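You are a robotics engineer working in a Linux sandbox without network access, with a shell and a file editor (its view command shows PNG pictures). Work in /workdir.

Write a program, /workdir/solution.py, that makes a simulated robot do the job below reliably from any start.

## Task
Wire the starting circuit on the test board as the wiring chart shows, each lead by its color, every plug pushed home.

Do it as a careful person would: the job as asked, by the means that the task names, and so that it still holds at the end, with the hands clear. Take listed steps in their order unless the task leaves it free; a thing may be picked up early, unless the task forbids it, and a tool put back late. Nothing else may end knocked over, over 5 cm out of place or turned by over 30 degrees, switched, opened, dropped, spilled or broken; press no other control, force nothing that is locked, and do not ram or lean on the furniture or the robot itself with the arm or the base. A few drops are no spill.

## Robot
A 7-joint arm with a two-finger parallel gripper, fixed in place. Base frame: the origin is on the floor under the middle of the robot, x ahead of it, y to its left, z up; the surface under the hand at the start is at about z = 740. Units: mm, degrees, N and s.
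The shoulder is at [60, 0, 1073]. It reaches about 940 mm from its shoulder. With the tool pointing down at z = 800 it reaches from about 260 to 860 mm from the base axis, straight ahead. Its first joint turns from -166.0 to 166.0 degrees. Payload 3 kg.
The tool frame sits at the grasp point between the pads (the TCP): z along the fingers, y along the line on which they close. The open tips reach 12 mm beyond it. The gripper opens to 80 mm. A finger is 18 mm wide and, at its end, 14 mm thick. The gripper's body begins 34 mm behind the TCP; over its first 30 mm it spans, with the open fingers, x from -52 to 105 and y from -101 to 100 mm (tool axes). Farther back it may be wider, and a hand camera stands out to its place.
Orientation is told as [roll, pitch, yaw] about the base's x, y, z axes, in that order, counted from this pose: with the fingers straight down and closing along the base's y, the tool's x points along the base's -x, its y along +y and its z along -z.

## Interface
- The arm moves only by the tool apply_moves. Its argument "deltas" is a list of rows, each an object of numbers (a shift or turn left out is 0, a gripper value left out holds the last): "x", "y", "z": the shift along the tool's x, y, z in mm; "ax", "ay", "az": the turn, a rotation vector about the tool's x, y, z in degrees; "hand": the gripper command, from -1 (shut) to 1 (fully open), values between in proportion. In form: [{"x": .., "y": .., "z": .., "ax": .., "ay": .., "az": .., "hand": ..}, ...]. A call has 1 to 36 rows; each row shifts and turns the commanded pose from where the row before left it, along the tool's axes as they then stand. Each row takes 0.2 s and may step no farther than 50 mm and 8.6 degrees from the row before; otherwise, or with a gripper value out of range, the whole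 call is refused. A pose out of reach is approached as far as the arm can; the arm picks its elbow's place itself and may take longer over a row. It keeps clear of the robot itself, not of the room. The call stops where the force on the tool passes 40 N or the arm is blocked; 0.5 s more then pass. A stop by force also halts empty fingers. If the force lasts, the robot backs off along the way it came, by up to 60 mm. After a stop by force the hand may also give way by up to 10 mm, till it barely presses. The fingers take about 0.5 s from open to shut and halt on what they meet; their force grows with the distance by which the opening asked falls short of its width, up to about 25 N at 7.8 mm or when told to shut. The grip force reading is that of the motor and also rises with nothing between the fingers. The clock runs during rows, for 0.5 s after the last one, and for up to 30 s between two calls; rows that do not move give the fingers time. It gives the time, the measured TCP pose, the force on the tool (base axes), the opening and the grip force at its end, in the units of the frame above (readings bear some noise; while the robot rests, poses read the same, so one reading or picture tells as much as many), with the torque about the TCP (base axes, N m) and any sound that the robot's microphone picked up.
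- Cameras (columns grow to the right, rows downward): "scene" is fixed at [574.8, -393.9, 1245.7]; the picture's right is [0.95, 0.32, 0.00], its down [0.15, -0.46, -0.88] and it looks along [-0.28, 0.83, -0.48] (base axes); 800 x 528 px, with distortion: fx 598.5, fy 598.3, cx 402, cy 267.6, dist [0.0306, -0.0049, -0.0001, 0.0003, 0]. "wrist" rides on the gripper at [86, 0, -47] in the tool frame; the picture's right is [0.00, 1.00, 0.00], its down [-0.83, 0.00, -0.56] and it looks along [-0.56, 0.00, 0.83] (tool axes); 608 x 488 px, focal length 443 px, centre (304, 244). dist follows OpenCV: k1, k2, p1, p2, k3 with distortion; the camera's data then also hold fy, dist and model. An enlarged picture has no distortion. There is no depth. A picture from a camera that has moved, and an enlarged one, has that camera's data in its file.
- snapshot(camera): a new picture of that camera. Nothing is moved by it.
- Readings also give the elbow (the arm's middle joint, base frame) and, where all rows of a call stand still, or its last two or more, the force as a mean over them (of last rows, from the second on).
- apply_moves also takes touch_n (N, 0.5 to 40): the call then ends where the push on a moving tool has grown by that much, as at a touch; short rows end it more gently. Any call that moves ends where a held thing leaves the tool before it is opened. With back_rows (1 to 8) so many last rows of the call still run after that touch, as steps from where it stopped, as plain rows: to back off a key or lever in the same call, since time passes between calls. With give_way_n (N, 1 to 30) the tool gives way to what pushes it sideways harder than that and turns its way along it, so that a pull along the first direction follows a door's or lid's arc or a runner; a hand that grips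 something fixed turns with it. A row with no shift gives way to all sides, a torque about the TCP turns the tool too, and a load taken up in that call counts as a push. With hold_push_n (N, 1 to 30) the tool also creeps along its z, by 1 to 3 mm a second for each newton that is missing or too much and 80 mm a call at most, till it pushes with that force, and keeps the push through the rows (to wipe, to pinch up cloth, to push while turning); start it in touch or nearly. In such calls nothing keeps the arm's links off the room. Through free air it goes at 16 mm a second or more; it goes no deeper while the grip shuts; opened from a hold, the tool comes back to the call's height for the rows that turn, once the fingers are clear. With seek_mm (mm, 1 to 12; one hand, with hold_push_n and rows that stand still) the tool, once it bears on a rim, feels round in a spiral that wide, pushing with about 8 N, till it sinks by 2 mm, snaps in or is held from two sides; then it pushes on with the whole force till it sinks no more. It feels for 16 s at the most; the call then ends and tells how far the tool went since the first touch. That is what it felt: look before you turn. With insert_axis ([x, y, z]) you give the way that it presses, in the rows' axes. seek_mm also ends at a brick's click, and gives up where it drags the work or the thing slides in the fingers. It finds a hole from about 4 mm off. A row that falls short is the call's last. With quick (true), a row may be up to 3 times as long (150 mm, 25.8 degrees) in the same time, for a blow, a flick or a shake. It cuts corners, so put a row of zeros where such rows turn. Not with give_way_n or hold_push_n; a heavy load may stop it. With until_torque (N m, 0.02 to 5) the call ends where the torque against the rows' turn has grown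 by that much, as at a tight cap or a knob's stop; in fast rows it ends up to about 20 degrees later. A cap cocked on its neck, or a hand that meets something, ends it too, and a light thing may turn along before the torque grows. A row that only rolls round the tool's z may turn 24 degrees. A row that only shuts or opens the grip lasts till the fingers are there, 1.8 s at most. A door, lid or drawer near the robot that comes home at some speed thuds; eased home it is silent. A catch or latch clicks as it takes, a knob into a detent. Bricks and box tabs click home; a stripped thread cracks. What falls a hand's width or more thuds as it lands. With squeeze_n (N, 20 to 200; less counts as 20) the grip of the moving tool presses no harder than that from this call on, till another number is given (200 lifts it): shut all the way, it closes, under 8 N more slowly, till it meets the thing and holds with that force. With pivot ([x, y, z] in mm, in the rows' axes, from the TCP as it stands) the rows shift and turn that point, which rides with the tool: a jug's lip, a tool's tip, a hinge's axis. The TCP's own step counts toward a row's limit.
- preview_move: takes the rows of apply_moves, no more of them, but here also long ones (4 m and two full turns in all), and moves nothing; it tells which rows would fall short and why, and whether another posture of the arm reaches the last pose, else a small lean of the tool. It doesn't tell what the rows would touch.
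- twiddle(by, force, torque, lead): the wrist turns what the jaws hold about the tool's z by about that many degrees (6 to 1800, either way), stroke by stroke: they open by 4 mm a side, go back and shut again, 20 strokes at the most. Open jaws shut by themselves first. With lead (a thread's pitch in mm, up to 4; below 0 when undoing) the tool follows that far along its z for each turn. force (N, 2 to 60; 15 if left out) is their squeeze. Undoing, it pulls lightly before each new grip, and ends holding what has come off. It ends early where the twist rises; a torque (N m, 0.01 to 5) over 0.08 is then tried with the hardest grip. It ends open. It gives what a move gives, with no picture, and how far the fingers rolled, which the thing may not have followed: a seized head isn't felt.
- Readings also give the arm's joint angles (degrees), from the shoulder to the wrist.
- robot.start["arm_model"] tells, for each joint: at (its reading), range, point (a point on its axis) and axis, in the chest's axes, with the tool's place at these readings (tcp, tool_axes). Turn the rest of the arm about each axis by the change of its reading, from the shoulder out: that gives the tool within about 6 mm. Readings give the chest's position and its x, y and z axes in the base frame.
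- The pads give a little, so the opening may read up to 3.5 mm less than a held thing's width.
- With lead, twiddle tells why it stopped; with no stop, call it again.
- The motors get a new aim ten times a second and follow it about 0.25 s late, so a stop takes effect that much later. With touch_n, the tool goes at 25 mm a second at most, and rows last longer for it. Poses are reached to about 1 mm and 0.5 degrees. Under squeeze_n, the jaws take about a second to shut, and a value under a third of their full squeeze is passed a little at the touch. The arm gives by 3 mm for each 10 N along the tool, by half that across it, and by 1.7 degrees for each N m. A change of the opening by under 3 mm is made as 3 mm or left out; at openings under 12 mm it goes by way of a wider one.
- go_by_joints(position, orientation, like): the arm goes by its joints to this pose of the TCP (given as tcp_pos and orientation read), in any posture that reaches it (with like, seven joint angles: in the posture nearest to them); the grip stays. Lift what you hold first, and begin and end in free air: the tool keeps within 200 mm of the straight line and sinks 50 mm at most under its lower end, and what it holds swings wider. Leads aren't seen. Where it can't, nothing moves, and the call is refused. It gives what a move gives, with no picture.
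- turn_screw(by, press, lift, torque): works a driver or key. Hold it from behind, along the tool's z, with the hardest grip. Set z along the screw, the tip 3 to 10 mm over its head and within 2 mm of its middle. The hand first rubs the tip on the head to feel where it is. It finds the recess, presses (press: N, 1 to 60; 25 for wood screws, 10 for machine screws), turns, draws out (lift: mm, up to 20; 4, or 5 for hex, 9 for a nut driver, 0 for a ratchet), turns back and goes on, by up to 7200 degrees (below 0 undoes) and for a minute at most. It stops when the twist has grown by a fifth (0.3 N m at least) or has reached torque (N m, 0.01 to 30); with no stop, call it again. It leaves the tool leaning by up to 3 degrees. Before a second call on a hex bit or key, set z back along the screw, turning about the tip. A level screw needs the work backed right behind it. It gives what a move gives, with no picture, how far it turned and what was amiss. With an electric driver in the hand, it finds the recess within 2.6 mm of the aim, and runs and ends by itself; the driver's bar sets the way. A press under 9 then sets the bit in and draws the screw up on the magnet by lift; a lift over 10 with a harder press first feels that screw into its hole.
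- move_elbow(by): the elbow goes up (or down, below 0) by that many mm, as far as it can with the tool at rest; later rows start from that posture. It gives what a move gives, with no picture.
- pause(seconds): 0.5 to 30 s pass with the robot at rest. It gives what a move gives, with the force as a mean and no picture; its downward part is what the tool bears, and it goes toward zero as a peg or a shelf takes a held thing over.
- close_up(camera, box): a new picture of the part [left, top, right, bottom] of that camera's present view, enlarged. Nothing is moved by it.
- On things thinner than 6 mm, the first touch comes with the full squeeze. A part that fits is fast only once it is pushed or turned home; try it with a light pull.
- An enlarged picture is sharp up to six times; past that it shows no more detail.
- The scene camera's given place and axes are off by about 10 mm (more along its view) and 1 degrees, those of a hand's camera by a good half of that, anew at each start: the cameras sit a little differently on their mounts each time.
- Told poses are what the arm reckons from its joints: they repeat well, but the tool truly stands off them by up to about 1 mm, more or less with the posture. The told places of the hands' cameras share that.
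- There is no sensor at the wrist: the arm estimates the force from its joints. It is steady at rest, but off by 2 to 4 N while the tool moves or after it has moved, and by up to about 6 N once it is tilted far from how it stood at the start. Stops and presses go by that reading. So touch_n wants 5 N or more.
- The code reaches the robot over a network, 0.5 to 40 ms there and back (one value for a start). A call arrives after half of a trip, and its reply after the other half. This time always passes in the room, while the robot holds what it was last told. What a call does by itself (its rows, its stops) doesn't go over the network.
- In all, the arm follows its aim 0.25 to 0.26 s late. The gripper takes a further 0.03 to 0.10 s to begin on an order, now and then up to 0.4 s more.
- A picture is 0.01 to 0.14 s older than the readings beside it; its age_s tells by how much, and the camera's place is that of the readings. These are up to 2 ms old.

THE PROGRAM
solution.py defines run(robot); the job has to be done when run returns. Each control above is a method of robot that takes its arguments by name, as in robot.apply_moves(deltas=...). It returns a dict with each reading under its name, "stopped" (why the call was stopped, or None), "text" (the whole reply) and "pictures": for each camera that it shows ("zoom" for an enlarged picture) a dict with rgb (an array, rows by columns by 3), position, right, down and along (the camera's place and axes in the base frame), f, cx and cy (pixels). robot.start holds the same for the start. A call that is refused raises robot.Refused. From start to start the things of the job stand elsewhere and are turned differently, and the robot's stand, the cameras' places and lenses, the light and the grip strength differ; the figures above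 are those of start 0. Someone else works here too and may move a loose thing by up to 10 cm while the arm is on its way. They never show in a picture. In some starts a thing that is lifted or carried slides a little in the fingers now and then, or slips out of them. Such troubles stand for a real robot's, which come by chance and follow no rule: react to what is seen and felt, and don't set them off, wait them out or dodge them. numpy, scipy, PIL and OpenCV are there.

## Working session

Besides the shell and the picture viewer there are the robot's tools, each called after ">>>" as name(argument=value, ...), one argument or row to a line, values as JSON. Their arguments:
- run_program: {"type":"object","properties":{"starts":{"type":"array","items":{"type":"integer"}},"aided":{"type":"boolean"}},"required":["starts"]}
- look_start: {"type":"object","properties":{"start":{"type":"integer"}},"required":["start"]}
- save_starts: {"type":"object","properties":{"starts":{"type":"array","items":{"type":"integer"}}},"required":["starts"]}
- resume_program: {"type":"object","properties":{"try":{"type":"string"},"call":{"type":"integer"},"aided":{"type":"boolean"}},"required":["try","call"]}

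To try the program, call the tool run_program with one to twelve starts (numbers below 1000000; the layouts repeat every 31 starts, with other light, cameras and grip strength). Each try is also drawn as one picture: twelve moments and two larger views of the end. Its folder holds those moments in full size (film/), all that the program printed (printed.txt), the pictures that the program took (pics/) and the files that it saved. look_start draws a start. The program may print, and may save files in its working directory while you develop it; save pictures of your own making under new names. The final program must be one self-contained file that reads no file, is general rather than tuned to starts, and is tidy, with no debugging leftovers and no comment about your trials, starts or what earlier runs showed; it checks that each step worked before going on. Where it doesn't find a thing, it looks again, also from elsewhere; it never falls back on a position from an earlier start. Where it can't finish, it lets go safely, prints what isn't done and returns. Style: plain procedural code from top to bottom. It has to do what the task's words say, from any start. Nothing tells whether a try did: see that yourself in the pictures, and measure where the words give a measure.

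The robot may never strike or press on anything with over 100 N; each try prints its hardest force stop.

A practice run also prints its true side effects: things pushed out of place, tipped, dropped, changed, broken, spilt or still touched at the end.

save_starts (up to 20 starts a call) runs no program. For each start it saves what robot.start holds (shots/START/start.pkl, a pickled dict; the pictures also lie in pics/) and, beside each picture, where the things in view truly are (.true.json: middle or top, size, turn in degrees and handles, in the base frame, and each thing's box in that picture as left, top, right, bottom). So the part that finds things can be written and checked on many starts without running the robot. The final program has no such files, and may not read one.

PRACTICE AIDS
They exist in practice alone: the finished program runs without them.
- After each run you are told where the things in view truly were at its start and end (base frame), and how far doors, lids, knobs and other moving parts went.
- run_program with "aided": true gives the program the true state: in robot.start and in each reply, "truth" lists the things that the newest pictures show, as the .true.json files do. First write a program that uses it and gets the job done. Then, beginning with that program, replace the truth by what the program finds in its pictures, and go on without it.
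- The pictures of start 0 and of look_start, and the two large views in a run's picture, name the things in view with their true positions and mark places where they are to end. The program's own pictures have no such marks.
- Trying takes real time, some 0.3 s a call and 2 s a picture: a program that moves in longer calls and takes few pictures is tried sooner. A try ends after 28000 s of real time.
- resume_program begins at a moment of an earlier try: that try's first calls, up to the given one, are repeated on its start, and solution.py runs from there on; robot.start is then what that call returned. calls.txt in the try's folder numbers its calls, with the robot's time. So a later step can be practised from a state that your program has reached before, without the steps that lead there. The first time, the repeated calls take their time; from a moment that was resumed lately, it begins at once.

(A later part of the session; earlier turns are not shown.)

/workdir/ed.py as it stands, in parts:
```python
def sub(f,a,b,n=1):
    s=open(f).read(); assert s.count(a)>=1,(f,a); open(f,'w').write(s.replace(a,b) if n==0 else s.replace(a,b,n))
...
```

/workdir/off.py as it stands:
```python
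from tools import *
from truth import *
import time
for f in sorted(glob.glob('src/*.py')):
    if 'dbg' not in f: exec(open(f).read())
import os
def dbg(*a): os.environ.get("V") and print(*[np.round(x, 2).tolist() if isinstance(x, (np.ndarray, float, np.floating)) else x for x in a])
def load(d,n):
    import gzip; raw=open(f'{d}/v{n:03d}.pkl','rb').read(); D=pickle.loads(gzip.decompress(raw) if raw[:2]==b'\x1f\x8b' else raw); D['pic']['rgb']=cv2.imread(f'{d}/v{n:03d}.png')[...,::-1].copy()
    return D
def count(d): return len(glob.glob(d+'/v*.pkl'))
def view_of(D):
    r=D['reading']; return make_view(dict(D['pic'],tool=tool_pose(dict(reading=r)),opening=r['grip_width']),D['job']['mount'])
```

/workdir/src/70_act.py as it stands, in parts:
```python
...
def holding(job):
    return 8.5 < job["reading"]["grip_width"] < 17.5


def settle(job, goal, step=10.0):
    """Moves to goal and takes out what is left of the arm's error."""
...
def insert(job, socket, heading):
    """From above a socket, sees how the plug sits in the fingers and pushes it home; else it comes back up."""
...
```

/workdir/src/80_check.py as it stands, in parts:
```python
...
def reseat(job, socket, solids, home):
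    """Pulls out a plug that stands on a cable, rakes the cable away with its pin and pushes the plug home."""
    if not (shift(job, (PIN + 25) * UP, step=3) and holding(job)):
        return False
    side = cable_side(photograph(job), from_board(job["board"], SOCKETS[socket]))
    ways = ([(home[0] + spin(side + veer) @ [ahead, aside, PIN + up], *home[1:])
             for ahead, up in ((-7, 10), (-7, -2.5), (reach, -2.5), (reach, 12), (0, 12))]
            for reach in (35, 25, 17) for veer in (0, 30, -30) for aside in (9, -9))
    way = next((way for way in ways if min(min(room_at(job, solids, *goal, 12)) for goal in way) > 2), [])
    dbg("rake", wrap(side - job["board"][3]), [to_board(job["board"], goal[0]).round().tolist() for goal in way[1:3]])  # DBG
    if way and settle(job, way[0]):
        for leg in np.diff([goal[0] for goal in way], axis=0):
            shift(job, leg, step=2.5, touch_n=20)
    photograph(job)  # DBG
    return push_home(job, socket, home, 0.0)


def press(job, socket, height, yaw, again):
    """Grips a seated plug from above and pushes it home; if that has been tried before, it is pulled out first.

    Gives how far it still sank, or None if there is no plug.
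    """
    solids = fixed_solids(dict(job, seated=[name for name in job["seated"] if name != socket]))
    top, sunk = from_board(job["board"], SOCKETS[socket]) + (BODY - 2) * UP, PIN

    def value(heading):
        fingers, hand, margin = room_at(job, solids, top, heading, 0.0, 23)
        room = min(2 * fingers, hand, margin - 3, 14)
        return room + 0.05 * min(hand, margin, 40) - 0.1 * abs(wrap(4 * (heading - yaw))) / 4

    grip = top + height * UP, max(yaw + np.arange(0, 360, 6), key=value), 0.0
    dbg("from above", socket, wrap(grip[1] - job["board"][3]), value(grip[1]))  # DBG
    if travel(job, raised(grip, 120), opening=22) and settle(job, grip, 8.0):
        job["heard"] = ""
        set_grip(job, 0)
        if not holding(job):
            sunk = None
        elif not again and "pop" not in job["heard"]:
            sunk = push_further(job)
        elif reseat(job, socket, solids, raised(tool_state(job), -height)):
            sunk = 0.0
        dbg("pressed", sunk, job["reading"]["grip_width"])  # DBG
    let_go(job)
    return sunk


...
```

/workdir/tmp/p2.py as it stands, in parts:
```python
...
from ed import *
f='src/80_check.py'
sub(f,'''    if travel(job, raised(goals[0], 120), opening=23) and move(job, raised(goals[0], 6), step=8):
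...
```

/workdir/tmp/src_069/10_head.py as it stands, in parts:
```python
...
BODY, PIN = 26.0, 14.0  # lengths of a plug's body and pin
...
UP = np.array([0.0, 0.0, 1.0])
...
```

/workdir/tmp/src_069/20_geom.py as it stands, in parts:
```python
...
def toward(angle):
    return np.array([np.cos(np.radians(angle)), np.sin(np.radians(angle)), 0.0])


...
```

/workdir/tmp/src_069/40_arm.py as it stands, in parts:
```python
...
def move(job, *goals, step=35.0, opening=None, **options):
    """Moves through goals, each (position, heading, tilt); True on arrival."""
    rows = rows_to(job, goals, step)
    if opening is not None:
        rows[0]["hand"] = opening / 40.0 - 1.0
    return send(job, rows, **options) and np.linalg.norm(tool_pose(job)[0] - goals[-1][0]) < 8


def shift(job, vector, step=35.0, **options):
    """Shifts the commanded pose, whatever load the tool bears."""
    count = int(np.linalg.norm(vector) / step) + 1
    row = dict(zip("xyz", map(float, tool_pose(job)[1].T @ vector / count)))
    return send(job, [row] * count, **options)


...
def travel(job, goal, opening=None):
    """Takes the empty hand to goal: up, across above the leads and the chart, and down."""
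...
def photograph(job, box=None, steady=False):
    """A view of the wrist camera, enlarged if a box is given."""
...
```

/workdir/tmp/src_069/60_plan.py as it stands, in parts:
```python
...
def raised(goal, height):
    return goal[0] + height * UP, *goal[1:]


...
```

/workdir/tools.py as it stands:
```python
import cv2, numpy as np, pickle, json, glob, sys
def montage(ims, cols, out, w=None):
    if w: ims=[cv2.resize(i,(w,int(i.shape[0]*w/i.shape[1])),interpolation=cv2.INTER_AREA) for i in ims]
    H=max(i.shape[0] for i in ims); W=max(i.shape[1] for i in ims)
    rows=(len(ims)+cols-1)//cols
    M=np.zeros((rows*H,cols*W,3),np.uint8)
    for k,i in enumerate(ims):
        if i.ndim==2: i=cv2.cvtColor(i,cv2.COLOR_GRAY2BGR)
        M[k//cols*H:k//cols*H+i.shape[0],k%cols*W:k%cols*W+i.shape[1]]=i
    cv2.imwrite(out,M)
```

```bash
cd /workdir && grep -n -E "check |from above|pressed|pop|rake|cable side" runs/072_start146/log.txt | cut -c1-230; awk '/from above BRAKE OUT/{c++} c==2' runs/072_start146/log.txt | head -50 | cut -c1-190
```

```text
126:check 0.1 {'BRAKE IN': '0.76 1.2', 'KEY S': '0.71 0.9', 'SOLENOID COIL': '0.81 -0.0', 'BLADE OUT': '0.86 0.3', 'BRAKE OUT': '0.86 2.1', 'BLADE IN': '0.88 2.2', 'KEY B': '0.82 -0.5', 'BATTERY +': '0.83 -0.1', 'SOLENOID GND': '0
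127:from above BRAKE IN -65.72 15.0
139:pressed 1.0 11.3
142:from above BRAKE OUT -55.59 15.0
154:pressed 0.0 11.5
157:from above BLADE IN -4.97 15.17
167:pressed 1.6 11.3
294:check 0.34 {'BRAKE IN': '0.76 0.4', 'KEY S': '0.70 0.7', 'SOLENOID COIL': '0.78 0.2', 'BLADE OUT': '0.85 0.3', 'BRAKE OUT': '0.85 2.7', 'BLADE IN': '0.81 -0.0', 'KEY B': '0.80 -0.3', 'BATTERY +': '0.82 -0.2', 'SOLENOID GND': '
295:from above BRAKE OUT -58.59 15.0
304:   mv t=1170.1 n=14 [133.1, -45.1, 109.3] sw 48 tilt 0 F [-0.3, -0.7, -3.3] w 2.8 [62, 8, -28, 150, 9, 24, -51] pop 
305:pressed 14.0 2.8
432:check 0.26 {'BRAKE IN': '0.78 0.5', 'KEY S': '0.71 0.9', 'SOLENOID COIL': '0.78 0.0', 'BLADE OUT': '0.86 0.4', 'BRAKE OUT': '0.53 -1.6', 'BLADE IN': '0.85 0.4', 'KEY B': '0.85 -0.4', 'BATTERY +': '0.86 -0.2', 'SOLENOID GND': '
433:from above BRAKE OUT -60.0 15.0
441:pressed None 0.0
557:check 0.05 {'BRAKE IN': '0.79 0.5', 'KEY S': '0.70 0.9', 'SOLENOID COIL': '0.77 -0.1', 'BLADE OUT': '0.87 0.2', 'BLADE IN': '0.84 0.4', 'KEY B': '0.84 -0.3', 'BATTERY +': '0.85 0.0', 'SOLENOID GND': '0.78 0.2', 'BATTERY -': '0
from above BRAKE OUT -58.59 15.0
   mv t=1152.8 n=1 [-22.8, 137.6, 244.2] sw 189 tilt -15 F [-0.2, 1.2, -1.9] w 79.8 [68, 25, -20, 96, 7, 76, -189]  
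   mv t=1153.6 n=0 [-22.9, 137.6, 244.6] sw 189 tilt -15 F [-0.2, 1.2, -1.8] w 79.8 [68, 25, -20, 96, 7, 76, -189]  
   mv t=1159.1 n=25 [132.9, -45.0, 243.6] sw 49 tilt -0 F [0.2, 1.1, -1.5] w 21.4 [59, -14, -27, 146, -9, 46, -38]  
   mv t=1160.0 n=2 [132.7, -45.3, 190.6] sw 48 tilt 0 F [1.5, 0.3, -1.7] w 21.4 [60, -6, -28, 149, -5, 37, -41]  
   mv t=1163.7 n=16 [133.5, -45.2, 70.1] sw 49 tilt -0 F [0.8, 0.0, -0.7] w 21.4 [58, 15, -23, 149, 19, 18, -59]  
   mv t=1164.4 n=1 [132.4, -44.8, 70.3] sw 49 tilt -0 F [0.6, -0.3, -1.0] w 21.4 [58, 15, -23, 149, 19, 18, -59]  
   mv t=1165.1 n=1 [133.1, -45.5, 70.3] sw 48 tilt -0 F [0.3, 0.4, -1.2] w 21.4 [58, 15, -23, 149, 19, 18, -59]  
   mv t=1166.8 n=1 [131.9, -45.9, 71.1] sw 48 tilt 0 F [-2.6, 0.5, -0.2] w 11.7 [58, 15, -23, 149, 19, 19, -58]  
   mv t=1170.1 n=14 [133.1, -45.1, 109.3] sw 48 tilt 0 F [-0.3, -0.7, -3.3] w 2.8 [62, 8, -28, 150, 9, 24, -51] pop 
pressed 14.0 2.8
   mv t=1171.0 n=1 [133.1, -45.1, 109.4] sw 48 tilt 0 F [-0.1, -0.5, -3.3] w 22.8 [62, 8, -28, 150, 9, 24, -51]  
   mv t=1178.2 n=15 [133.0, -44.8, 275.4] sw 48 tilt 0 F [0.2, -0.7, -3.9] w 22.8 [61, -17, -28, 144, -11, 52, -36]  
   mv t=1178.9 n=1 [132.9, -44.8, 275.2] sw 48 tilt 0 F [0.3, -0.7, -3.8] w 22.8 [61, -17, -28, 144, -11, 52, -36]  
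   mv t=1179.7 n=0 [132.9, -44.8, 275.2] sw 48 tilt 0 F [0.3, -0.7, -3.9] w 22.8 [61, -17, -28, 144, -11, 52, -36]  
   mv t=1182.8 n=13 [-108.0, -88.1, 245.7] sw -63 tilt -15 F [1.5, -0.8, -1.8] w 80.0 [53, -20, 17, 154, -13, 42, 83]  
   mv t=1183.6 n=1 [-106.8, -89.5, 229.5] sw -63 tilt -15 F [0.0, 0.4, -0.5] w 80.0 [52, -18, 18, 156, -14, 38, 84]  
   pic 111
   pic 112
   zoom BRAKE IN -140 112
   pic 113
   zoom KEY S -140 113
   pic 114
   zoom SOLENOID COIL -140 114
   pic 115
   zoom BLADE OUT -140 115
   pic 116
   zoom BRAKE OUT -140 116
   pic 117
   zoom BLADE IN -140 117
   pic 118
   zoom KEY B -140 118
   pic 119
   zoom BATTERY + -140 119
   pic 120
   zoom SOLENOID GND -140 120
   pic 121
   zoom BATTERY - -140 121
   mv t=1185.6 n=1 [-107.4, -89.4, 243.6] sw -63 tilt -15 F [-0.2, -0.8, -2.6] w 80.0 [52, -20, 17, 155, -13, 41, 83]  
   mv t=1186.4 n=0 [-107.3, -89.4, 243.8] sw -63 tilt -15 F [-0.5, -0.6, -2.4] w 80.0 [52, -20, 17, 155, -13, 41, 83]  
   mv t=1188.5 n=8 [-0.8, -117.0, 245.0] sw 1 tilt -8 F [0.3, 0.4, -2.9] w 80.0 [61, -33, -12, 166, -12, 38, 14]  
   mv t=1189.2 n=1 [-0.3, -116.6, 245.9] sw 1 tilt -8 F [1.2, -0.4, -2.7] w 80.0 [61, -33, -13, 165, -12, 39, 14]  
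   pic 122
   pic 123
   zoom BRAKE IN -90 123
   pic 124
   zoom KEY S -90 124
   pic 125
   zoom SOLENOID COIL -90 125
   pic 126
```

```bash
cd /workdir && awk '$2>1163 && $2<1171' runs/072_start146/calls.txt; cat > tmp/code.txt <<'E'
for k in range(12):
    shift(job, 3 * UP, step=3.1)
    if k % 2: photograph(job, [204, 240, 404, 440])
E
python mkres.py runs/069_start146 70 "$(cat tmp/code.txt)"
```

```text
808 1163.7 s apply_moves
809 1164.4 s apply_moves
810 1165.1 s apply_moves
811 1166.8 s apply_moves
812 1170.1 s apply_moves
```

>>> resume_program(
  try="072_start146",
  call=811,
)

```text
start 146: the program ran to its end; ended at 1181 s after 25 calls; force stops 1, the hardest at 45 N; side effects: sc yellow lead is still touched; sc yellow lead is still touched; picture: runs/073_start146/film.png
truly, at the start (base frame, mm): red jumper lead middle [113.0, 519.0, 743.0]; red bullet plug middle [27.0, 425.0, 746.0], turned -32.0 degrees; red bullet plug middle [64.0, 401.0, 746.0], turned -32.0 degrees; white jumper lead middle [766.0, 116.0, 743.0]; white bullet plug middle [638.0, 112.0, 746.0], turned -78.0 degrees; white bullet plug middle [647.0, 69.0, 746.0], turned -78.0 degrees; yellow jumper lead middle [264.0, 597.0, 743.0]; yellow bullet plug middle [170.0, 511.0, 746.0], turned -38.0 degrees; green jumper lead middle [85.0, 647.0, 743.0]; green bullet plug middle [-8.0, 559.0, 746.0], turned -37.0 degrees; green bullet plug middle [28.0, 533.0, 746.0], turned -37.0 degrees; black jumper lead middle [546.0, 196.0, 743.0]; black bullet plug middle [460.0, 102.0, 746.0], turned -33.0 degrees; black bullet plug middle [497.0, 79.0, 746.0], turned -33.0 degrees; wiring chart middle [628.0, 543.0, 873.0], turned -36.0 degrees
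truly, at the end (base frame, mm): red jumper lead middle [294.0, 367.0, 859.0]; white jumper lead middle [393.0, 380.0, 825.0]; white bullet plug middle [272.0, 387.0, 791.0], turned -1.0 degrees; white bullet plug middle [401.0, 258.0, 791.0], turned -21.0 degrees; yellow jumper lead middle [357.0, 246.0, 792.0]; yellow bullet plug middle [322.0, 337.0, 791.0], turned -49.0 degrees; yellow bullet plug middle [433.0, 230.0, 823.0], turned -104.0 degrees; green jumper lead middle [392.0, 271.0, 808.0]; green bullet plug middle [351.0, 308.0, 791.0], turned -35.0 degrees; green bullet plug middle [438.0, 348.0, 797.0], turned 159.0 degrees; black bullet plug middle [468.0, 318.0, 797.0], turned 124.0 degrees; wiring chart middle [628.0, 543.0, 873.0], turned -36.0 degrees
```

```bash
cd /workdir && grep mv runs/073_start146/log.txt | cut -c1-150; grep -n "stopped" runs/072_start146/log.txt | cut -c1-220; sed -n 128,140p runs/072_start146/log.txt | cut -c1-140;  python - <<'E'
import sys,re; sys.path.insert(0,'.')
from tools import *
d='runs/073_start146/'
montage([cv2.imread(d+'v%03d.png'%n) for n in range(1,7)],6,'tmp/m1.png',300)
E
```

```text
   mv t=1167.5 n=1 [131.8, -46.0, 71.7] sw 48 tilt 0 F [-1.7, 1.9, -5.9] w 12.0 [58, 15, -23, 149, 18, 19, -58]  
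   mv t=1168.2 n=1 [132.4, -45.8, 75.2] sw 48 tilt 0 F [-1.5, -0.8, -0.6] w 12.2 [59, 14, -24, 149, 17, 19, -57]  
   mv t=1170.0 n=1 [132.7, -45.0, 78.3] sw 48 tilt 0 F [-2.5, 0.7, 0.0] w 12.2 [59, 14, -24, 149, 17, 20, -57]  
   mv t=1170.7 n=1 [132.5, -46.0, 80.0] sw 48 tilt 0 F [-3.1, 0.7, -7.1] w 11.3 [59, 13, -25, 149, 16, 20, -56] pop 
   mv t=1172.4 n=1 [132.4, -46.0, 83.8] sw 48 tilt 0 F [-2.3, 0.6, -5.1] w 11.3 [60, 13, -25, 149, 15, 20, -55]  
   mv t=1173.1 n=1 [132.4, -46.2, 84.0] sw 48 tilt 0 F [-1.9, 2.9, -13.8] w 11.3 [60, 12, -25, 149, 15, 20, -56]  
   mv t=1174.8 n=1 [134.3, -43.2, 92.6] sw 48 tilt 0 F [0.0, 0.3, -1.7] w 11.3 [60, 11, -26, 149, 13, 21, -54]  
   mv t=1175.5 n=1 [133.4, -45.2, 93.9] sw 48 tilt 0 F [0.0, 0.1, -3.5] w 11.3 [61, 11, -27, 150, 12, 21, -54]  
   mv t=1177.2 n=1 [133.4, -45.1, 96.7] sw 48 tilt 0 F [0.1, -0.8, -1.8] w 11.3 [61, 10, -27, 150, 12, 22, -53]  
   mv t=1178.0 n=1 [133.6, -45.3, 99.6] sw 48 tilt 0 F [-0.1, -0.2, -2.4] w 11.3 [61, 10, -27, 150, 11, 22, -52]  
   mv t=1179.7 n=1 [133.3, -44.8, 103.1] sw 48 tilt 0 F [0.3, 0.1, -1.7] w 11.3 [61, 9, -28, 150, 10, 22, -52]  
   mv t=1180.4 n=1 [133.9, -44.6, 105.6] sw 48 tilt 0 F [0.9, 1.0, -1.9] w 11.3 [61, 9, -28, 150, 9, 23, -51]  
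151:   mv t=1071.3 n=6 [131.9, -43.7, 73.1] sw 52 tilt 0 F [-3.7, 1.3, 2.4] w 11.5 [60, 15, -25, 148, 20, 20, -62]  stopped in row 5: the force on the tool passed its limit at 45 N (the readings are from af
   mv t=1033.9 n=1 [-23.8, 137.5, 244.5] sw 188 tilt -15 F [-0.1, 0.8, -3.1] w 79.8 [68, 25, -20, 96, 7, 75, -189]  
   mv t=1034.7 n=0 [-23.3, 137.5, 244.9] sw 188 tilt -15 F [0.0, 0.9, -3.0] w 79.8 [68, 25, -20, 96, 7, 75, -189]  
   mv t=1040.4 n=26 [91.8, -45.2, 243.6] sw 37 tilt -0 F [0.3, 0.5, -2.3] w 22.1 [60, -15, -24, 148, -8, 46, -26]  
   mv t=1041.3 n=2 [91.6, -44.5, 188.7] sw 37 tilt 0 F [1.4, 0.9, 0.2] w 22.1 [61, -7, -24, 150, -5, 37, -29]  
   mv t=1045.0 n=16 [91.8, -44.6, 68.4] sw 37 tilt 0 F [0.3, -0.9, -0.9] w 22.1 [60, 14, -20, 150, 16, 17, -44]  
   mv t=1045.7 n=1 [90.4, -45.3, 68.1] sw 36 tilt -0 F [1.6, 0.9, -1.5] w 22.1 [60, 14, -19, 150, 17, 17, -45]  
   mv t=1046.4 n=1 [91.1, -44.1, 69.6] sw 37 tilt 0 F [1.0, 1.3, -2.7] w 22.1 [60, 14, -20, 150, 16, 17, -44]  
   mv t=1047.3 n=1 [91.0, -44.5, 69.5] sw 37 tilt 0 F [0.4, 1.2, -2.4] w 11.3 [60, 14, -20, 150, 16, 17, -44]  
   mv t=1049.0 n=6 [90.9, -44.6, 68.5] sw 37 tilt -0 F [-4.9, -2.7, 18.4] w 11.3 [60, 14, -20, 150, 16, 17, -44]  
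   mv t=1050.1 n=3 [90.9, -44.6, 68.6] sw 37 tilt 0 F [0.6, 1.2, -2.2] w 11.3 [60, 14, -20, 150, 16, 17, -44]  
further 1.0    
pressed 1.0 11.3
   mv t=1051.0 n=1 [90.9, -44.6, 68.6] sw 37 tilt 0 F [0.9, 1.3, -2.0] w 23.2 [60, 14, -20, 150, 16, 17, -44]  
```

View /workdir/tmp/m1.png

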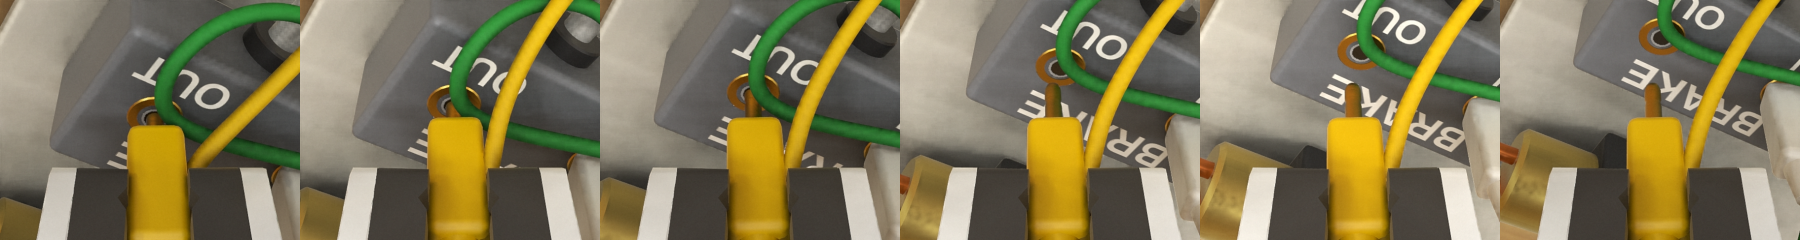

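```bash
cd /workdir && python - <<'E'
import sys; sys.path.insert(0,'.')
from ed import *
f='src/80_check.py'
sub(f,"shift(job, (PIN + 25) * UP, step=3)","shift(job, PIN * UP, step=0.8) and shift(job, 25 * UP, step=4)")
sub(f,'''    if not (shift(job, PIN * UP, step=0.8) and shift(job, 25 * UP, step=4) and holding(job)):''','''    if not (shift(job, PIN * UP, step=0.8) and shift(job, 25 * UP, step=4) and holding(job)):''')
sub(f,"SOCKETS[socket]) + (BODY - 2) * UP, PIN","SOCKETS[socket]) + BODY * UP, PIN")
sub(f,'''    if travel(job, raised(grip, 120), opening=22) and settle(job, grip, 8.0):
''','''    # Coming in aslant, the hand pushes the plug's own cable aside instead of down between the fingers.
    aslant = grip[0] + 45 * toward(grip[1]) + 45 * UP, *grip[1:]
    if travel(job, raised(aslant, 75), opening=22) and move(job, aslant, step=12) and settle(job, grip, 6.0):
''')
E
python mkres.py runs/069_start146 70 'print(check_board(job), len(job["seated"]))'
```

```text
(no output)
```

>>> resume_program(
  try="069_start146",
  call=609,
)

```text
start 146: the program ran to its end; ended at 1280 s after 316 calls; force stops 0; side effects: none; picture: runs/074_start146/film.png
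truly, at the start (base frame, mm): red jumper lead middle [113.0, 519.0, 743.0]; red bullet plug middle [27.0, 425.0, 746.0], turned -32.0 degrees; red bullet plug middle [64.0, 401.0, 746.0], turned -32.0 degrees; white jumper lead middle [766.0, 116.0, 743.0]; white bullet plug middle [638.0, 112.0, 746.0], turned -78.0 degrees; white bullet plug middle [647.0, 69.0, 746.0], turned -78.0 degrees; yellow jumper lead middle [264.0, 597.0, 743.0]; yellow bullet plug middle [170.0, 511.0, 746.0], turned -38.0 degrees; green jumper lead middle [85.0, 647.0, 743.0]; green bullet plug middle [-8.0, 559.0, 746.0], turned -37.0 degrees; green bullet plug middle [28.0, 533.0, 746.0], turned -37.0 degrees; black jumper lead middle [546.0, 196.0, 743.0]; black bullet plug middle [460.0, 102.0, 746.0], turned -33.0 degrees; black bullet plug middle [497.0, 79.0, 746.0], turned -33.0 degrees; wiring chart middle [628.0, 543.0, 873.0], turned -36.0 degrees
truly, at the end (base frame, mm): red jumper lead middle [292.0, 366.0, 858.0]; red bullet plug middle [318.0, 468.0, 813.0], turned -55.0 degrees; red bullet plug middle [243.0, 416.0, 791.0], turned 154.0 degrees; white jumper lead middle [389.0, 379.0, 822.0]; white bullet plug middle [272.0, 387.0, 791.0], turned -1.0 degrees; white bullet plug middle [401.0, 258.0, 791.0], turned -21.0 degrees; yellow jumper lead middle [328.0, 253.0, 840.0]; yellow bullet plug middle [322.0, 337.0, 791.0], turned -50.0 degrees; yellow bullet plug middle [431.0, 229.0, 791.0], turned -101.0 degrees; green jumper lead middle [384.0, 272.0, 803.0]; green bullet plug middle [351.0, 308.0, 791.0], turned -35.0 degrees; green bullet plug middle [438.0, 348.0, 797.0], turned 159.0 degrees; black jumper lead middle [365.0, 337.0, 835.0]; black bullet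 plug middle [348.0, 438.0, 812.0], turned 60.0 degrees; black bullet plug middle [468.0, 318.0, 797.0], turned 124.0 degrees; wiring chart middle [628.0, 543.0, 873.0], turned -36.0 degrees
[] 10
```

```bash
cd /workdir && cat > tmp/pl.sh <<'E'
d=$(ls -d runs/*_start$1 | tail -1); grep -E "check |from above|pressed|pop|rake|cable side|stopped|hooked" $d/log.txt | sed -E "s/'([A-Z])[A-Z]+ /'\1/g; s/'//g" | cut -c1-210
E
sh tmp/pl.sh 146
```

```text
check 0.13 {BIN: 0.78 1.1, KS: 0.72 0.9, SCOIL: 0.81 -0.1, BOUT: 0.88 0.5, BOUT: 0.88 2.1, BIN: 0.89 2.5, KB: 0.85 -0.3, B+: 0.84 -0.2, SGND: 0.80 0.3, B-: 0.80 -0.1}
from above BRAKE IN -64.59 15.1
pressed 0.6 11.3
from above BRAKE OUT -53.72 15.1
pressed 1.7 11.3
from above BLADE IN -4.59 15.17
pressed 2.1 11.3
check -0.07 {BIN: 0.77 0.3, KS: 0.73 1.2, SCOIL: 0.80 -0.0, BOUT: 0.82 0.5, BOUT: 0.86 1.6, BIN: 0.82 -0.4, KB: 0.80 -0.1, B+: 0.80 0.0, SGND: 0.80 0.4, B-: 0.79 -0.0}
from above KEY S -45.84 15.14
pressed 1.0 11.3
from above BRAKE OUT -55.97 15.1
   mv t=1212.5 n=18 [132.3, -44.8, 85.3] sw 51 tilt -0 F [-0.8, 0.0, -2.7] w 11.3 [61, 13, -27, 149, 17, 20, -59] pop 
cable side 190 0.93 [0.27, 0.27, 0.16, 0.93, 0.19]
rake -125.09 [[144.0, -44.0, 81.0], [120.0, -79.0, 81.0]]
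pressed 0.0 11.3
check -0.12 {BIN: 0.76 0.5, KS: 0.73 0.2, SCOIL: 0.80 0.1, BOUT: 0.81 0.5, BOUT: 0.86 0.4, BIN: 0.84 -0.0, KB: 0.82 -0.3, B+: 0.81 -0.0, SGND: 0.76 0.2, B-: 0.78 -0.1}
```

```bash
cd /workdir && for r in 056_start26 059_start15 068_start115 058_start72; do echo "== $r"; tail -4 runs/$r/solution.py | cut -c1-200; cat runs/$r/printed.txt | head -5 | cut -c1-200; grep -n -i -m3 "resum\|repeat" runs/$r/calls.txt; head -1 runs/$r/log.txt | cut -c1-120; done
python - <<'E'
import re
for r,src in (('056_start26','031_start26'),('059_start15','025_start15'),('058_start72','043_start72')):
    a=open(f'/workdir/runs/{r}/calls.txt').read().split('\n'); b=open(f'/workdir/runs/{src}/calls.txt').read().split('\n')
    k=next((i for i,(x,y) in enumerate(zip(a,b)) if x.split()[3:]!=y.split()[3:] or abs(float(x.split()[1])-float(y.split()[1]))>3),None)
    print(r,k,a[k-2:k+1],b[k-2:k+1])
E
```

```text
== 056_start26
    job=dict(robot=robot,reading=robot.start,heard="",popped=False,failed=[],balked=[],missed=[],tried=[],lane=None)
    job.update(back(pickle.loads(zlib.decompress(base64.b64decode("eJzt3QV8HOXahvG0uB3c3d3diwZ3KRKgQKCUQkko7toN7u7u7lrc3d3d3eFcsTZpszOzu7M7ct/X9/04bbI78z7vP7O7kbYH9z6gqW6OvqPV1dXtMmiPXQc39erbm1/vun1T7
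    robot.start.setdefault("pictures",{}).update(robot.snapshot(camera="scene")["pictures"])
    dbg(check_board(job))
   mv t=1350.6 n=1 [-24.1, 136.9, 339.2] sw 193 tilt -0 F [1.1, 0.8, 0.3] w 79.9 [41, 10, 5, 105, -1, 66, -188]  
== 059_start15
    job=dict(robot=robot,reading=robot.start,heard="",popped=False,failed=[],balked=[],missed=[],tried=[],lane=None)
    job.update(back(pickle.loads(zlib.decompress(base64.b64decode("eJzt3QV4HOUahuFQ3N3d3d2LBncpEqBAoEChJBR3bYK7u7u7Fnd3d3d3znkaaSM7lszuzM77Puc6pSS7M//335ndZBPaQ/oc2FAzR79Ra2pqdh20526DG0bq14ff77Z9Q5+6h
    robot.start.setdefault("pictures",{}).update(robot.snapshot(camera="scene")["pictures"])
    dbg(check_board(job))
   mv t=2777.3 n=1 [-24.9, 137.9, 340.4] sw 179 tilt 0 F [1.5, -1.7, -2.5] w 79.8 [41, 0, -29, 117, 0, 63, -178]  
== 068_start115
def run(robot):
    for cam in ("wrist", "scene"):
        for x in robot.snapshot(camera=cam)["truth"]:
            if "plug" in x["name"]: print(cam, x["name"], x["centre"], x.get("foot_top_z"), x.get("tilt"))
wrist red bullet plug [318.0, 468.0, 813.0] [792.0, 833.0] 0
wrist red bullet plug [243.0, 417.0, 791.0] [770.0, 811.0] 0
wrist white bullet plug [272.0, 387.0, 791.0] [771.0, 812.0] 1
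wrist white bullet plug [401.0, 258.0, 791.0] [770.0, 812.0] 1
wrist yellow bullet plug [431.0, 228.0, 792.0] [771.0, 812.0] 1
== 058_start72
    job=dict(robot=robot,reading=robot.start,heard="",popped=False,failed=[],balked=[],missed=[],tried=[],lane=None)
    job.update(back(pickle.loads(zlib.decompress(base64.b64decode("eJzt3QWYVHUbhvEFxPazu1Ds7g5M7A6MVVFWEVFkBLuLXbu7u7sLu7u7u7vju2cBWWTnf87MzsyJ57mv79Jllznnfc9vZnbY3U8O7LzfwIY5enVtaGjYecDgXQYN7NSrM2/v0
    robot.start.setdefault("pictures",{}).update(robot.snapshot(camera="scene")["pictures"])
    dbg(check_board(job))
   mv t=1071.1 n=1 [122.4, 69.0, 244.8] sw 123 tilt -15 F [0.4, 0.9, -1.5] w 80.1 [85, 11, -44, 120, 23, 63, -136]  
056_start26 1039 ['1038 1349.7 s apply_moves', '1039 1349.7 s close_up', '1040 1349.8 s snapshot'] ['1038 1349.7 s apply_moves', '1039 1349.7 s close_up', '']
059_start15 1986 ['1985 2776.6 s apply_moves', '1986 2776.6 s close_up', '1987 2776.6 s snapshot'] ['1985 2776.6 s apply_moves', '1986 2776.6 s close_up', '']
058_start72 700 ['699 1069.5 s apply_moves', '700 1070.3 s move_elbow', '701 1070.3 s snapshot'] ['699 1069.5 s apply_moves', '700 1070.3 s move_elbow', '701 1071.6 s apply_moves']head: cannot open 'runs/068_start115/log.txt' for reading: No such file or directory
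```

```bash
cd /workdir && python mkres.py runs/044_start72 135 'print(check_board(job), len(job["seated"]))'; ls runs/031_start26/v*.pkl | tail -1; ls runs/025_start15/v*.pkl | tail -1; ls runs/056_start26/v*.pkl | head -1
```

```text
runs/031_start26/v296.pkl
runs/025_start15/v389.pkl
runs/056_start26/v001.pkl
```

>>> resume_program(
  try="043_start72",
  call=700,
)

```text
start 72: the program ran to its end; ended at 1436 s after 397 calls; force stops 1, the hardest at 40 N; side effects: none; picture: runs/075_start72/film.png
truly, at the start (base frame, mm): red jumper lead middle [158.0, 714.0, 743.0]; red bullet plug middle [53.0, 642.0, 746.0], turned -46.0 degrees; red bullet plug middle [83.0, 610.0, 746.0], turned -46.0 degrees; white jumper lead middle [576.0, 251.0, 743.0]; white bullet plug middle [477.0, 170.0, 746.0], turned -41.0 degrees; white bullet plug middle [510.0, 141.0, 746.0], turned -41.0 degrees; yellow jumper lead middle [110.0, 591.0, 743.0]; yellow bullet plug middle [1.0, 524.0, 746.0], turned -48.0 degrees; yellow bullet plug middle [30.0, 491.0, 746.0], turned -48.0 degrees; green jumper lead middle [7.0, 655.0, 743.0]; green bullet plug middle [-112.0, 626.0, 746.0], turned -77.0 degrees; green bullet plug middle [-102.0, 583.0, 746.0], turned -77.0 degrees; black jumper lead middle [427.0, 226.0, 743.0]; black bullet plug middle [300.0, 230.0, 746.0], turned -86.0 degrees; black bullet plug middle [306.0, 188.0, 746.0], turned -82.0 degrees; wiring chart middle [501.0, 571.0, 873.0], turned -47.0 degrees
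truly, at the end (base frame, mm): red jumper lead middle [208.0, 445.0, 884.0]; red bullet plug middle [248.0, 539.0, 813.0], turned -84.0 degrees; red bullet plug middle [172.0, 487.0, 791.0], turned 155.0 degrees; white jumper lead middle [241.0, 366.0, 794.0]; white bullet plug middle [330.0, 329.0, 791.0], turned 178.0 degrees; white bullet plug middle [202.0, 457.0, 791.0], turned -91.0 degrees; yellow jumper lead middle [258.0, 357.0, 809.0]; yellow bullet plug middle [360.0, 299.0, 791.0], turned 70.0 degrees; yellow bullet plug middle [251.0, 408.0, 791.0], turned -132.0 degrees; green jumper lead middle [296.0, 347.0, 799.0]; green bullet plug middle [281.0, 378.0, 791.0], turned -29.0 degrees; green bullet plug middle [368.0, 419.0, 797.0], turned 85.0 degrees; black jumper lead middle [296.0, 439.0, 826.0]; black bullet plug middle [277.0, 509.0, 813.0], turned 0.0 degrees; black bullet plug middle [397.0, 389.0, 797.0], turned 84.0 degrees; wiring chart middle [501.0, 571.0, 873.0], turned -47.0 degrees
[] 10
```

```bash
cd /workdir && sh tmp/pl.sh 72;  python mkres.py runs/056_start26 1 'print(check_board(job), len(job["seated"]))'
```

```text
check 0.19 {BIN: 0.75 0.2, KS: 0.74 0.3, SCOIL: 0.83 0.0, BOUT: 0.77 2.0, BOUT: 0.75 -0.1, BIN: 0.81 0.0, KB: 0.80 -0.0, B+: 0.81 -0.2, SGND: 0.81 -0.0, B-: 0.77 0.0}
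from above BLADE OUT -168.16 15.27
pressed 0.9 11.2
   mv t=1158.8 n=18 [21.0, -44.6, 120.5] sw -87 tilt 0 F [-0.3, 0.0, -1.0] w 23.1 [56, 5, 4, 150, -1, 25, 94]  stopped in row 6: the force on the tool changed by as much as was asked; the commanded pos
hooked [-57.07, -61.2, 130.87] 45
   scene 1 hooked
check 0.37 {BIN: 0.80 -0.0, KS: 0.77 0.2, SCOIL: 0.86 0.1, BOUT: 0.83 3.5, BOUT: 0.83 -0.2, BIN: 0.85 1.1, KB: 0.83 0.0, B+: 0.83 0.1, SGND: 0.83 -0.6, B-: 0.80 -0.5}
from above BLADE OUT -162.16 15.27
   mv t=1246.9 n=11 [5.3, -47.7, 93.2] sw -81 tilt 1 F [-4.4, 1.1, 5.3] w 21.2 [56, 10, 6, 149, 0, 19, 87]  stopped in row 11: the force on the tool passed its limit at 40 N (the readings are from a
from above BLADE IN 3.96 15.14
pressed 1.2 11.7
check 0.14 {BIN: 0.75 0.3, KS: 0.75 0.4, SCOIL: 0.83 0.1, BOUT: 0.80 3.6, BOUT: 0.81 -0.1, BIN: 0.81 0.1, KB: 0.79 -0.0, B+: 0.83 0.1, SGND: 0.81 -0.2, B-: 0.75 -0.0}
from above BLADE OUT -164.04 15.27
   mv t=1369.8 n=18 [21.0, -44.4, 86.6] sw -83 tilt -0 F [-0.2, 0.1, -2.1] w 11.1 [57, 11, 3, 149, -2, 20, 91] pop 
cable side 290 0.78 [0.42, 0.38, 0.16, 0.78, 0.24]
rake -24.79 [[19.0, -34.0, 81.0], [57.0, -52.0, 81.0]]
pressed 0.0 11.1
check 0.26 {BIN: 0.76 0.2, KS: 0.74 0.2, SCOIL: 0.84 0.1, BOUT: 0.80 -0.0, BOUT: 0.84 -0.0, BIN: 0.86 0.1, KB: 0.80 -0.1, B+: 0.83 0.1, SGND: 0.83 -0.2, B-: 0.80 0.1}
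```

>>> resume_program(
  try="031_start26",
  call=1039,
)

```text
start 26: the program ran to its end; ended at 1587 s after 288 calls; force stops 2, the hardest at 44 N; side effects: none; picture: runs/076_start26/film.png
truly, at the start (base frame, mm): red jumper lead middle [166.0, 466.0, 743.0]; red bullet plug middle [70.0, 382.0, 746.0], turned -39.0 degrees; red bullet plug middle [105.0, 355.0, 746.0], turned -39.0 degrees; white jumper lead middle [563.0, 84.0, 743.0]; white bullet plug middle [475.0, -9.0, 746.0], turned -33.0 degrees; white bullet plug middle [512.0, -33.0, 746.0], turned -34.0 degrees; yellow jumper lead middle [227.0, 419.0, 748.0]; yellow bullet plug middle [156.0, 314.0, 746.0], turned -21.0 degrees; yellow bullet plug middle [197.0, 299.0, 746.0], turned -21.0 degrees; green jumper lead middle [26.0, 654.0, 743.0]; green bullet plug middle [-12.0, 532.0, 746.0], turned -7.0 degrees; green bullet plug middle [32.0, 527.0, 746.0], turned -7.0 degrees; black jumper lead middle [578.0, 149.0, 744.0]; black bullet plug middle [459.0, 102.0, 746.0], turned -59.0 degrees; black bullet plug middle [482.0, 65.0, 746.0], turned -59.0 degrees; wiring chart middle [625.0, 432.0, 873.0], turned -52.0 degrees
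truly, at the end (base frame, mm): red jumper lead middle [336.0, 333.0, 846.0]; red bullet plug middle [354.0, 433.0, 813.0], turned -20.0 degrees; red bullet plug middle [278.0, 381.0, 791.0], turned 155.0 degrees; white jumper lead middle [431.0, 338.0, 808.0]; white bullet plug middle [308.0, 352.0, 791.0], turned 6.0 degrees; white bullet plug middle [436.0, 223.0, 791.0], turned -25.0 degrees; yellow jumper lead middle [365.0, 219.0, 794.0]; yellow bullet plug middle [466.0, 193.0, 791.0], turned 15.0 degrees; yellow bullet plug middle [357.0, 302.0, 791.0], turned -140.0 degrees; green jumper lead middle [453.0, 244.0, 819.0]; green bullet plug middle [387.0, 272.0, 791.0], turned 147.0 degrees; green bullet plug middle [474.0, 313.0, 797.0], turned 75.0 degrees; black jumper lead middle [442.0, 391.0, 867.0]; black bullet plug middle [503.0, 283.0, 797.0], turned -26.0 degrees; black bullet plug middle [383.0, 403.0, 813.0], turned 80.0 degrees; wiring chart middle [625.0, 432.0, 873.0], turned -52.0 degrees
[] 10
```

```bash
cd /workdir && sh tmp/pl.sh 26;  python mkres.py runs/059_start15 1 'print(check_board(job), len(job["seated"]))'
```

```text
check 0.3 {BIN: 0.73 -0.2, KS: 0.76 0.2, SCOIL: 0.79 -0.1, BOUT: 0.86 0.4, BOUT: 0.85 1.4, BIN: 0.87 -0.0, KB: 0.84 0.1, B+: 0.83 0.3, B-: 0.78 0.1, SGND: 0.83 -0.4}
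from above BRAKE OUT -30.0 15.26
pressed 0.6 11.3
check 0.37 {BIN: 0.74 -0.5, KS: 0.76 0.2, SCOIL: 0.79 -0.2, BOUT: 0.85 0.3, BOUT: 0.84 2.2, BIN: 0.88 0.2, KB: 0.83 0.2, B+: 0.83 0.1, B-: 0.76 -0.0, SGND: 0.83 -0.6}
from above BRAKE OUT -30.38 15.26
   mv t=1511.2 n=18 [134.0, -45.3, 85.9] sw 82 tilt 0 F [-0.7, 1.3, -1.0] w 11.6 [51, 14, -23, 146, 15, 21, -90] pop 
cable side 50 0.65 [0.24, 0.29, 0.23, 0.65, 0.18]
rake 95.0 [[126.0, -53.0, 81.0], [122.0, -11.0, 81.0]]
pressed 0.0 11.3
check 0.24 {BIN: 0.76 0.1, KS: 0.76 0.3, SCOIL: 0.79 -0.0, BOUT: 0.84 0.5, BOUT: 0.85 -0.1, BIN: 0.87 -0.0, KB: 0.85 0.2, B+: 0.82 0.3, B-: 0.77 0.2, SGND: 0.81 -0.7}
```

>>> resume_program(
  try="025_start15",
  call=1986,
)

```text
start 15: the program ran to its end; ended at 2997 s after 275 calls; force stops 0; side effects: none; picture: runs/077_start15/film.png
truly, at the start (base frame, mm): red jumper lead middle [435.0, 433.0, 743.0]; red bullet plug middle [319.0, 423.0, 746.0], turned -69.0 degrees; red bullet plug middle [309.0, 378.0, 746.0], turned -73.0 degrees; white jumper lead middle [593.0, -363.0, 743.0]; white bullet plug middle [497.0, -280.0, 746.0], turned -121.0 degrees; white bullet plug middle [474.0, -318.0, 746.0], turned -121.0 degrees; yellow jumper lead middle [504.0, 287.0, 743.0]; yellow bullet plug middle [398.0, 337.0, 746.0], turned -122.0 degrees; yellow bullet plug middle [375.0, 300.0, 746.0], turned -122.0 degrees; green jumper lead middle [494.0, 500.0, 743.0]; green bullet plug middle [356.0, 502.0, 746.0], turned -84.0 degrees; green bullet plug middle [387.0, 478.0, 746.0], turned -100.0 degrees; black jumper lead middle [433.0, -228.0, 743.0]; black bullet plug middle [328.0, -164.0, 746.0], turned -120.0 degrees; black bullet plug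 middle [306.0, -202.0, 746.0], turned -120.0 degrees; wiring chart middle [755.0, -39.0, 873.0], turned -85.0 degrees
truly, at the end (base frame, mm): red jumper lead middle [413.0, 165.0, 826.0]; red bullet plug middle [416.0, 223.0, 791.0], turned 20.0 degrees; red bullet plug middle [506.0, 206.0, 813.0], turned -76.0 degrees; white jumper lead middle [469.0, 118.0, 830.0]; white bullet plug middle [416.0, 181.0, 791.0], turned -42.0 degrees; white bullet plug middle [416.0, -1.0, 791.0], turned 79.0 degrees; yellow jumper lead middle [376.0, 43.0, 794.0]; yellow bullet plug middle [416.0, 111.0, 791.0], turned 0.0 degrees; yellow bullet plug middle [416.0, -43.0, 791.0], turned 50.0 degrees; green jumper lead middle [419.0, 96.0, 801.0]; green bullet plug middle [506.0, 36.0, 797.0], turned 69.0 degrees; green bullet plug middle [416.0, 69.0, 791.0], turned -80.0 degrees; black jumper lead middle [489.0, 64.0, 821.0]; black bullet plug middle [506.0, -6.0, 797.0], turned 76.0 degrees; black bullet plug middle [470.0, 159.0, 787.0], turned 28.0 degrees; wiring chart middle [755.0, -39.0, 873.0], turned -85.0 degrees
[] 9
```

```bash
cd /workdir && sh tmp/pl.sh 15
```

```text
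check -0.01 {KS: 0.82 0.7, BIN: 0.81 0.3, SCOIL: 0.85 0.0, BOUT: 0.83 -0.1, BOUT: 0.86 0.2, BIN: 0.82 0.3, KB: 0.86 -0.0, B+: 0.85 -0.0, SGND: 0.80 -0.4, B-: 0.75 1.9}
from above BATTERY - -139.46 15.17
pressed 0.9 11.3
check 0.28 {KS: 0.79 0.6, BIN: 0.81 0.2, SCOIL: 0.85 0.0, BOUT: 0.83 -0.6, BOUT: 0.87 -0.4, BIN: 0.81 -0.0, KB: 0.87 -0.4, B+: 0.81 1.1, SGND: 0.81 0.4, B-: 0.78 8.5}
from above BATTERY + 15.04 15.39
   mv t=2929.6 n=11 [-116.0, 45.6, 92.5] sw 83 tilt 0 F [0.5, -2.9, -1.7] w 22.3 [20, 16, 4, 139, -3, 25, -78] pop 
pressed 1.6 11.3
from above BATTERY - -44.96 15.14
pressed None 0.0
check 0.07 {KS: 0.78 0.2, BIN: 0.82 0.3, SCOIL: 0.84 0.1, BOUT: 0.84 0.0, BOUT: 0.87 -0.1, BIN: 0.83 0.1, KB: 0.85 -0.4, B+: 0.84 -0.5, SGND: 0.81 0.3}
```

```bash
cd /workdir && awk '/from above BATTERY -/{c++} c==1' runs/077_start15/log.txt | head -20 | cut -c1-150;  python - <<'E'
import sys,re; sys.path.insert(0,'.')
from tools import *
d='runs/077_start15/'
ns=[int(l.split()[-1]) for l in open(d+'log.txt') if 'zoom BATTERY -' in l]
montage([cv2.imread(d+'v%03d.png'%n) for n in ns],5,'tmp/m1.png',340)
E
```

```text
from above BATTERY - -139.46 15.17
   mv t=2839.1 n=1 [-24.0, 137.1, 243.6] sw 179 tilt -15 F [1.4, -3.8, -2.0] w 79.8 [11, 14, 1, 111, 0, 70, -178]  
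   mv t=2846.8 n=36 [-106.4, 19.0, 244.5] sw -66 tilt 0 F [1.2, -2.5, -2.4] w 22.1 [12, -8, 14, 141, 2, 46, 66]  
   mv t=2847.5 n=1 [-108.9, 16.4, 244.1] sw -72 tilt 0 F [2.0, -2.3, -1.5] w 22.1 [11, -8, 14, 141, 3, 46, 73]  
   mv t=2848.2 n=1 [-108.2, 14.8, 213.3] sw -72 tilt -0 F [1.3, -2.7, -2.0] w 22.1 [11, -5, 14, 143, 2, 41, 74]  
   mv t=2850.1 n=7 [-108.1, 15.7, 138.1] sw -72 tilt 0 F [0.7, -2.2, -0.8] w 22.1 [11, 6, 14, 145, -3, 30, 77]  
   mv t=2852.8 n=11 [-77.4, 43.6, 98.7] sw -67 tilt 0 F [-9.0, 6.4, 11.4] w 21.8 [8, 13, 11, 142, -5, 24, 73]  
   mv t=2853.5 n=1 [-76.7, 44.2, 96.1] sw -67 tilt -0 F [-11.5, 9.7, 16.9] w 21.6 [9, 14, 11, 142, -6, 24, 74]  
   mv t=2854.2 n=1 [-73.1, 45.6, 92.2] sw -67 tilt 0 F [-8.5, 8.6, 16.0] w 22.1 [8, 15, 11, 142, -6, 24, 73]  
   mv t=2855.1 n=1 [-73.2, 46.3, 92.6] sw -68 tilt 0 F [-5.7, 8.7, 15.0] w 11.3 [9, 15, 10, 142, -6, 24, 74]  
   mv t=2856.8 n=6 [-73.4, 46.2, 91.7] sw -68 tilt -0 F [-10.3, 7.2, 29.4] w 11.3 [9, 15, 10, 141, -7, 24, 75]  
   mv t=2857.9 n=3 [-73.4, 46.1, 91.8] sw -68 tilt -0 F [-5.5, 8.8, 14.4] w 11.3 [9, 15, 10, 142, -6, 24, 75]  
further 0.9    
pressed 0.9 11.3
   mv t=2860.1 n=1 [-74.4, 45.1, 98.9] sw -67 tilt -0 F [1.0, -1.3, -0.1] w 23.3 [9, 13, 10, 142, -6, 25, 74]  
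   mv t=2867.7 n=16 [-70.4, 49.2, 261.1] sw -68 tilt -0 F [2.0, -2.1, -2.9] w 23.3 [9, -6, 11, 136, 1, 51, 70]  
   mv t=2868.5 n=1 [-70.1, 49.7, 261.0] sw -68 tilt 0 F [2.9, -2.1, -2.6] w 23.3 [9, -7, 11, 137, 2, 50, 69]  
   mv t=2870.0 n=5 [-106.2, -89.6, 242.9] sw -78 tilt -16 F [0.7, -2.6, -1.7] w 80.0 [14, -27, 24, 159, -7, 45, 91]  
   mv t=2870.7 n=1 [-106.9, -89.8, 229.6] sw -78 tilt -15 F [1.9, -2.2, -1.3] w 80.0 [14, -25, 25, 160, -7, 43, 92]  
   pic 55
```

View /workdir/tmp/m1.png

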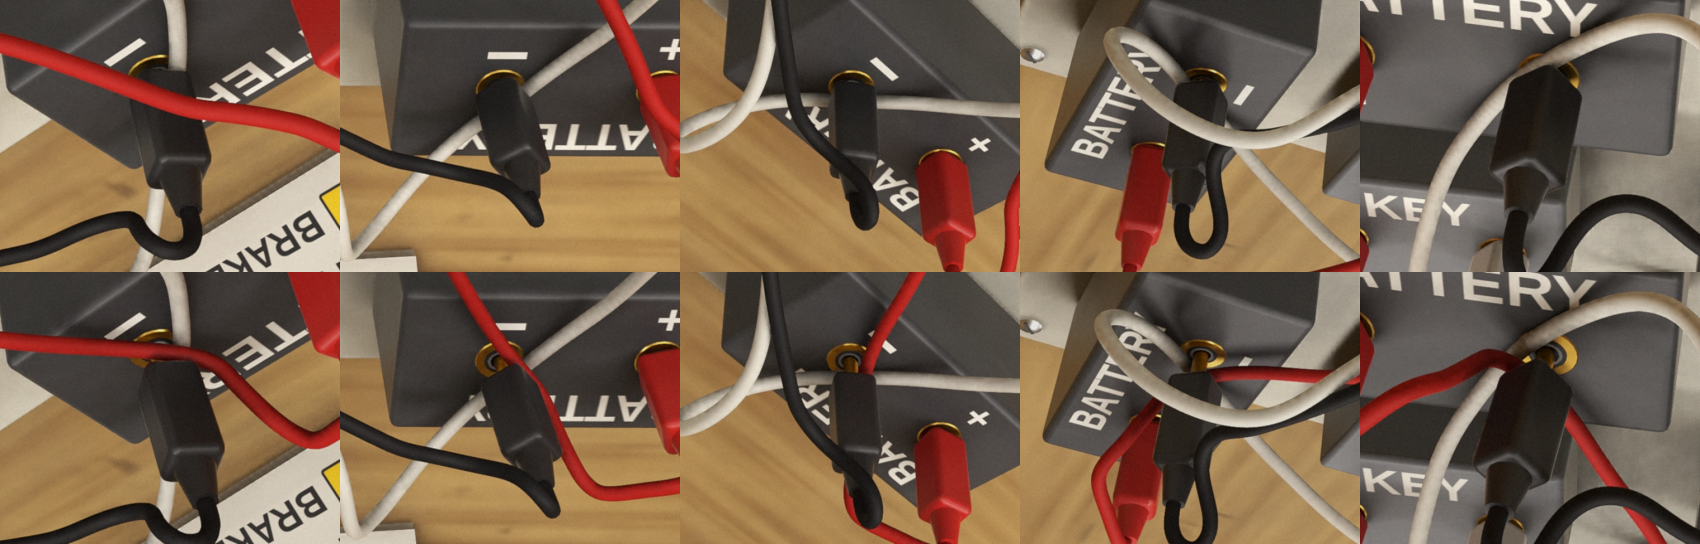

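```bash
cd /workdir && python - <<'E'
import sys; sys.path.insert(0,'.')
from ed import *
f='src/80_check.py'
sub(f,'''    # Coming in aslant, the hand pushes the plug's own cable aside instead of down between the fingers.
    aslant = grip[0] + 45 * toward(grip[1]) + 45 * UP, *grip[1:]
    if travel(job, raised(aslant, 75), opening=22) and move(job, aslant, step=12) and settle(job, grip, 6.0):
''','''    if travel(job, raised(grip, 120), opening=22) and settle(job, grip, 8.0):
''')
E
python mkres.py runs/059_start15 1 'print(check_board(job), len(job["seated"]))'
```

```text
(no output)
```

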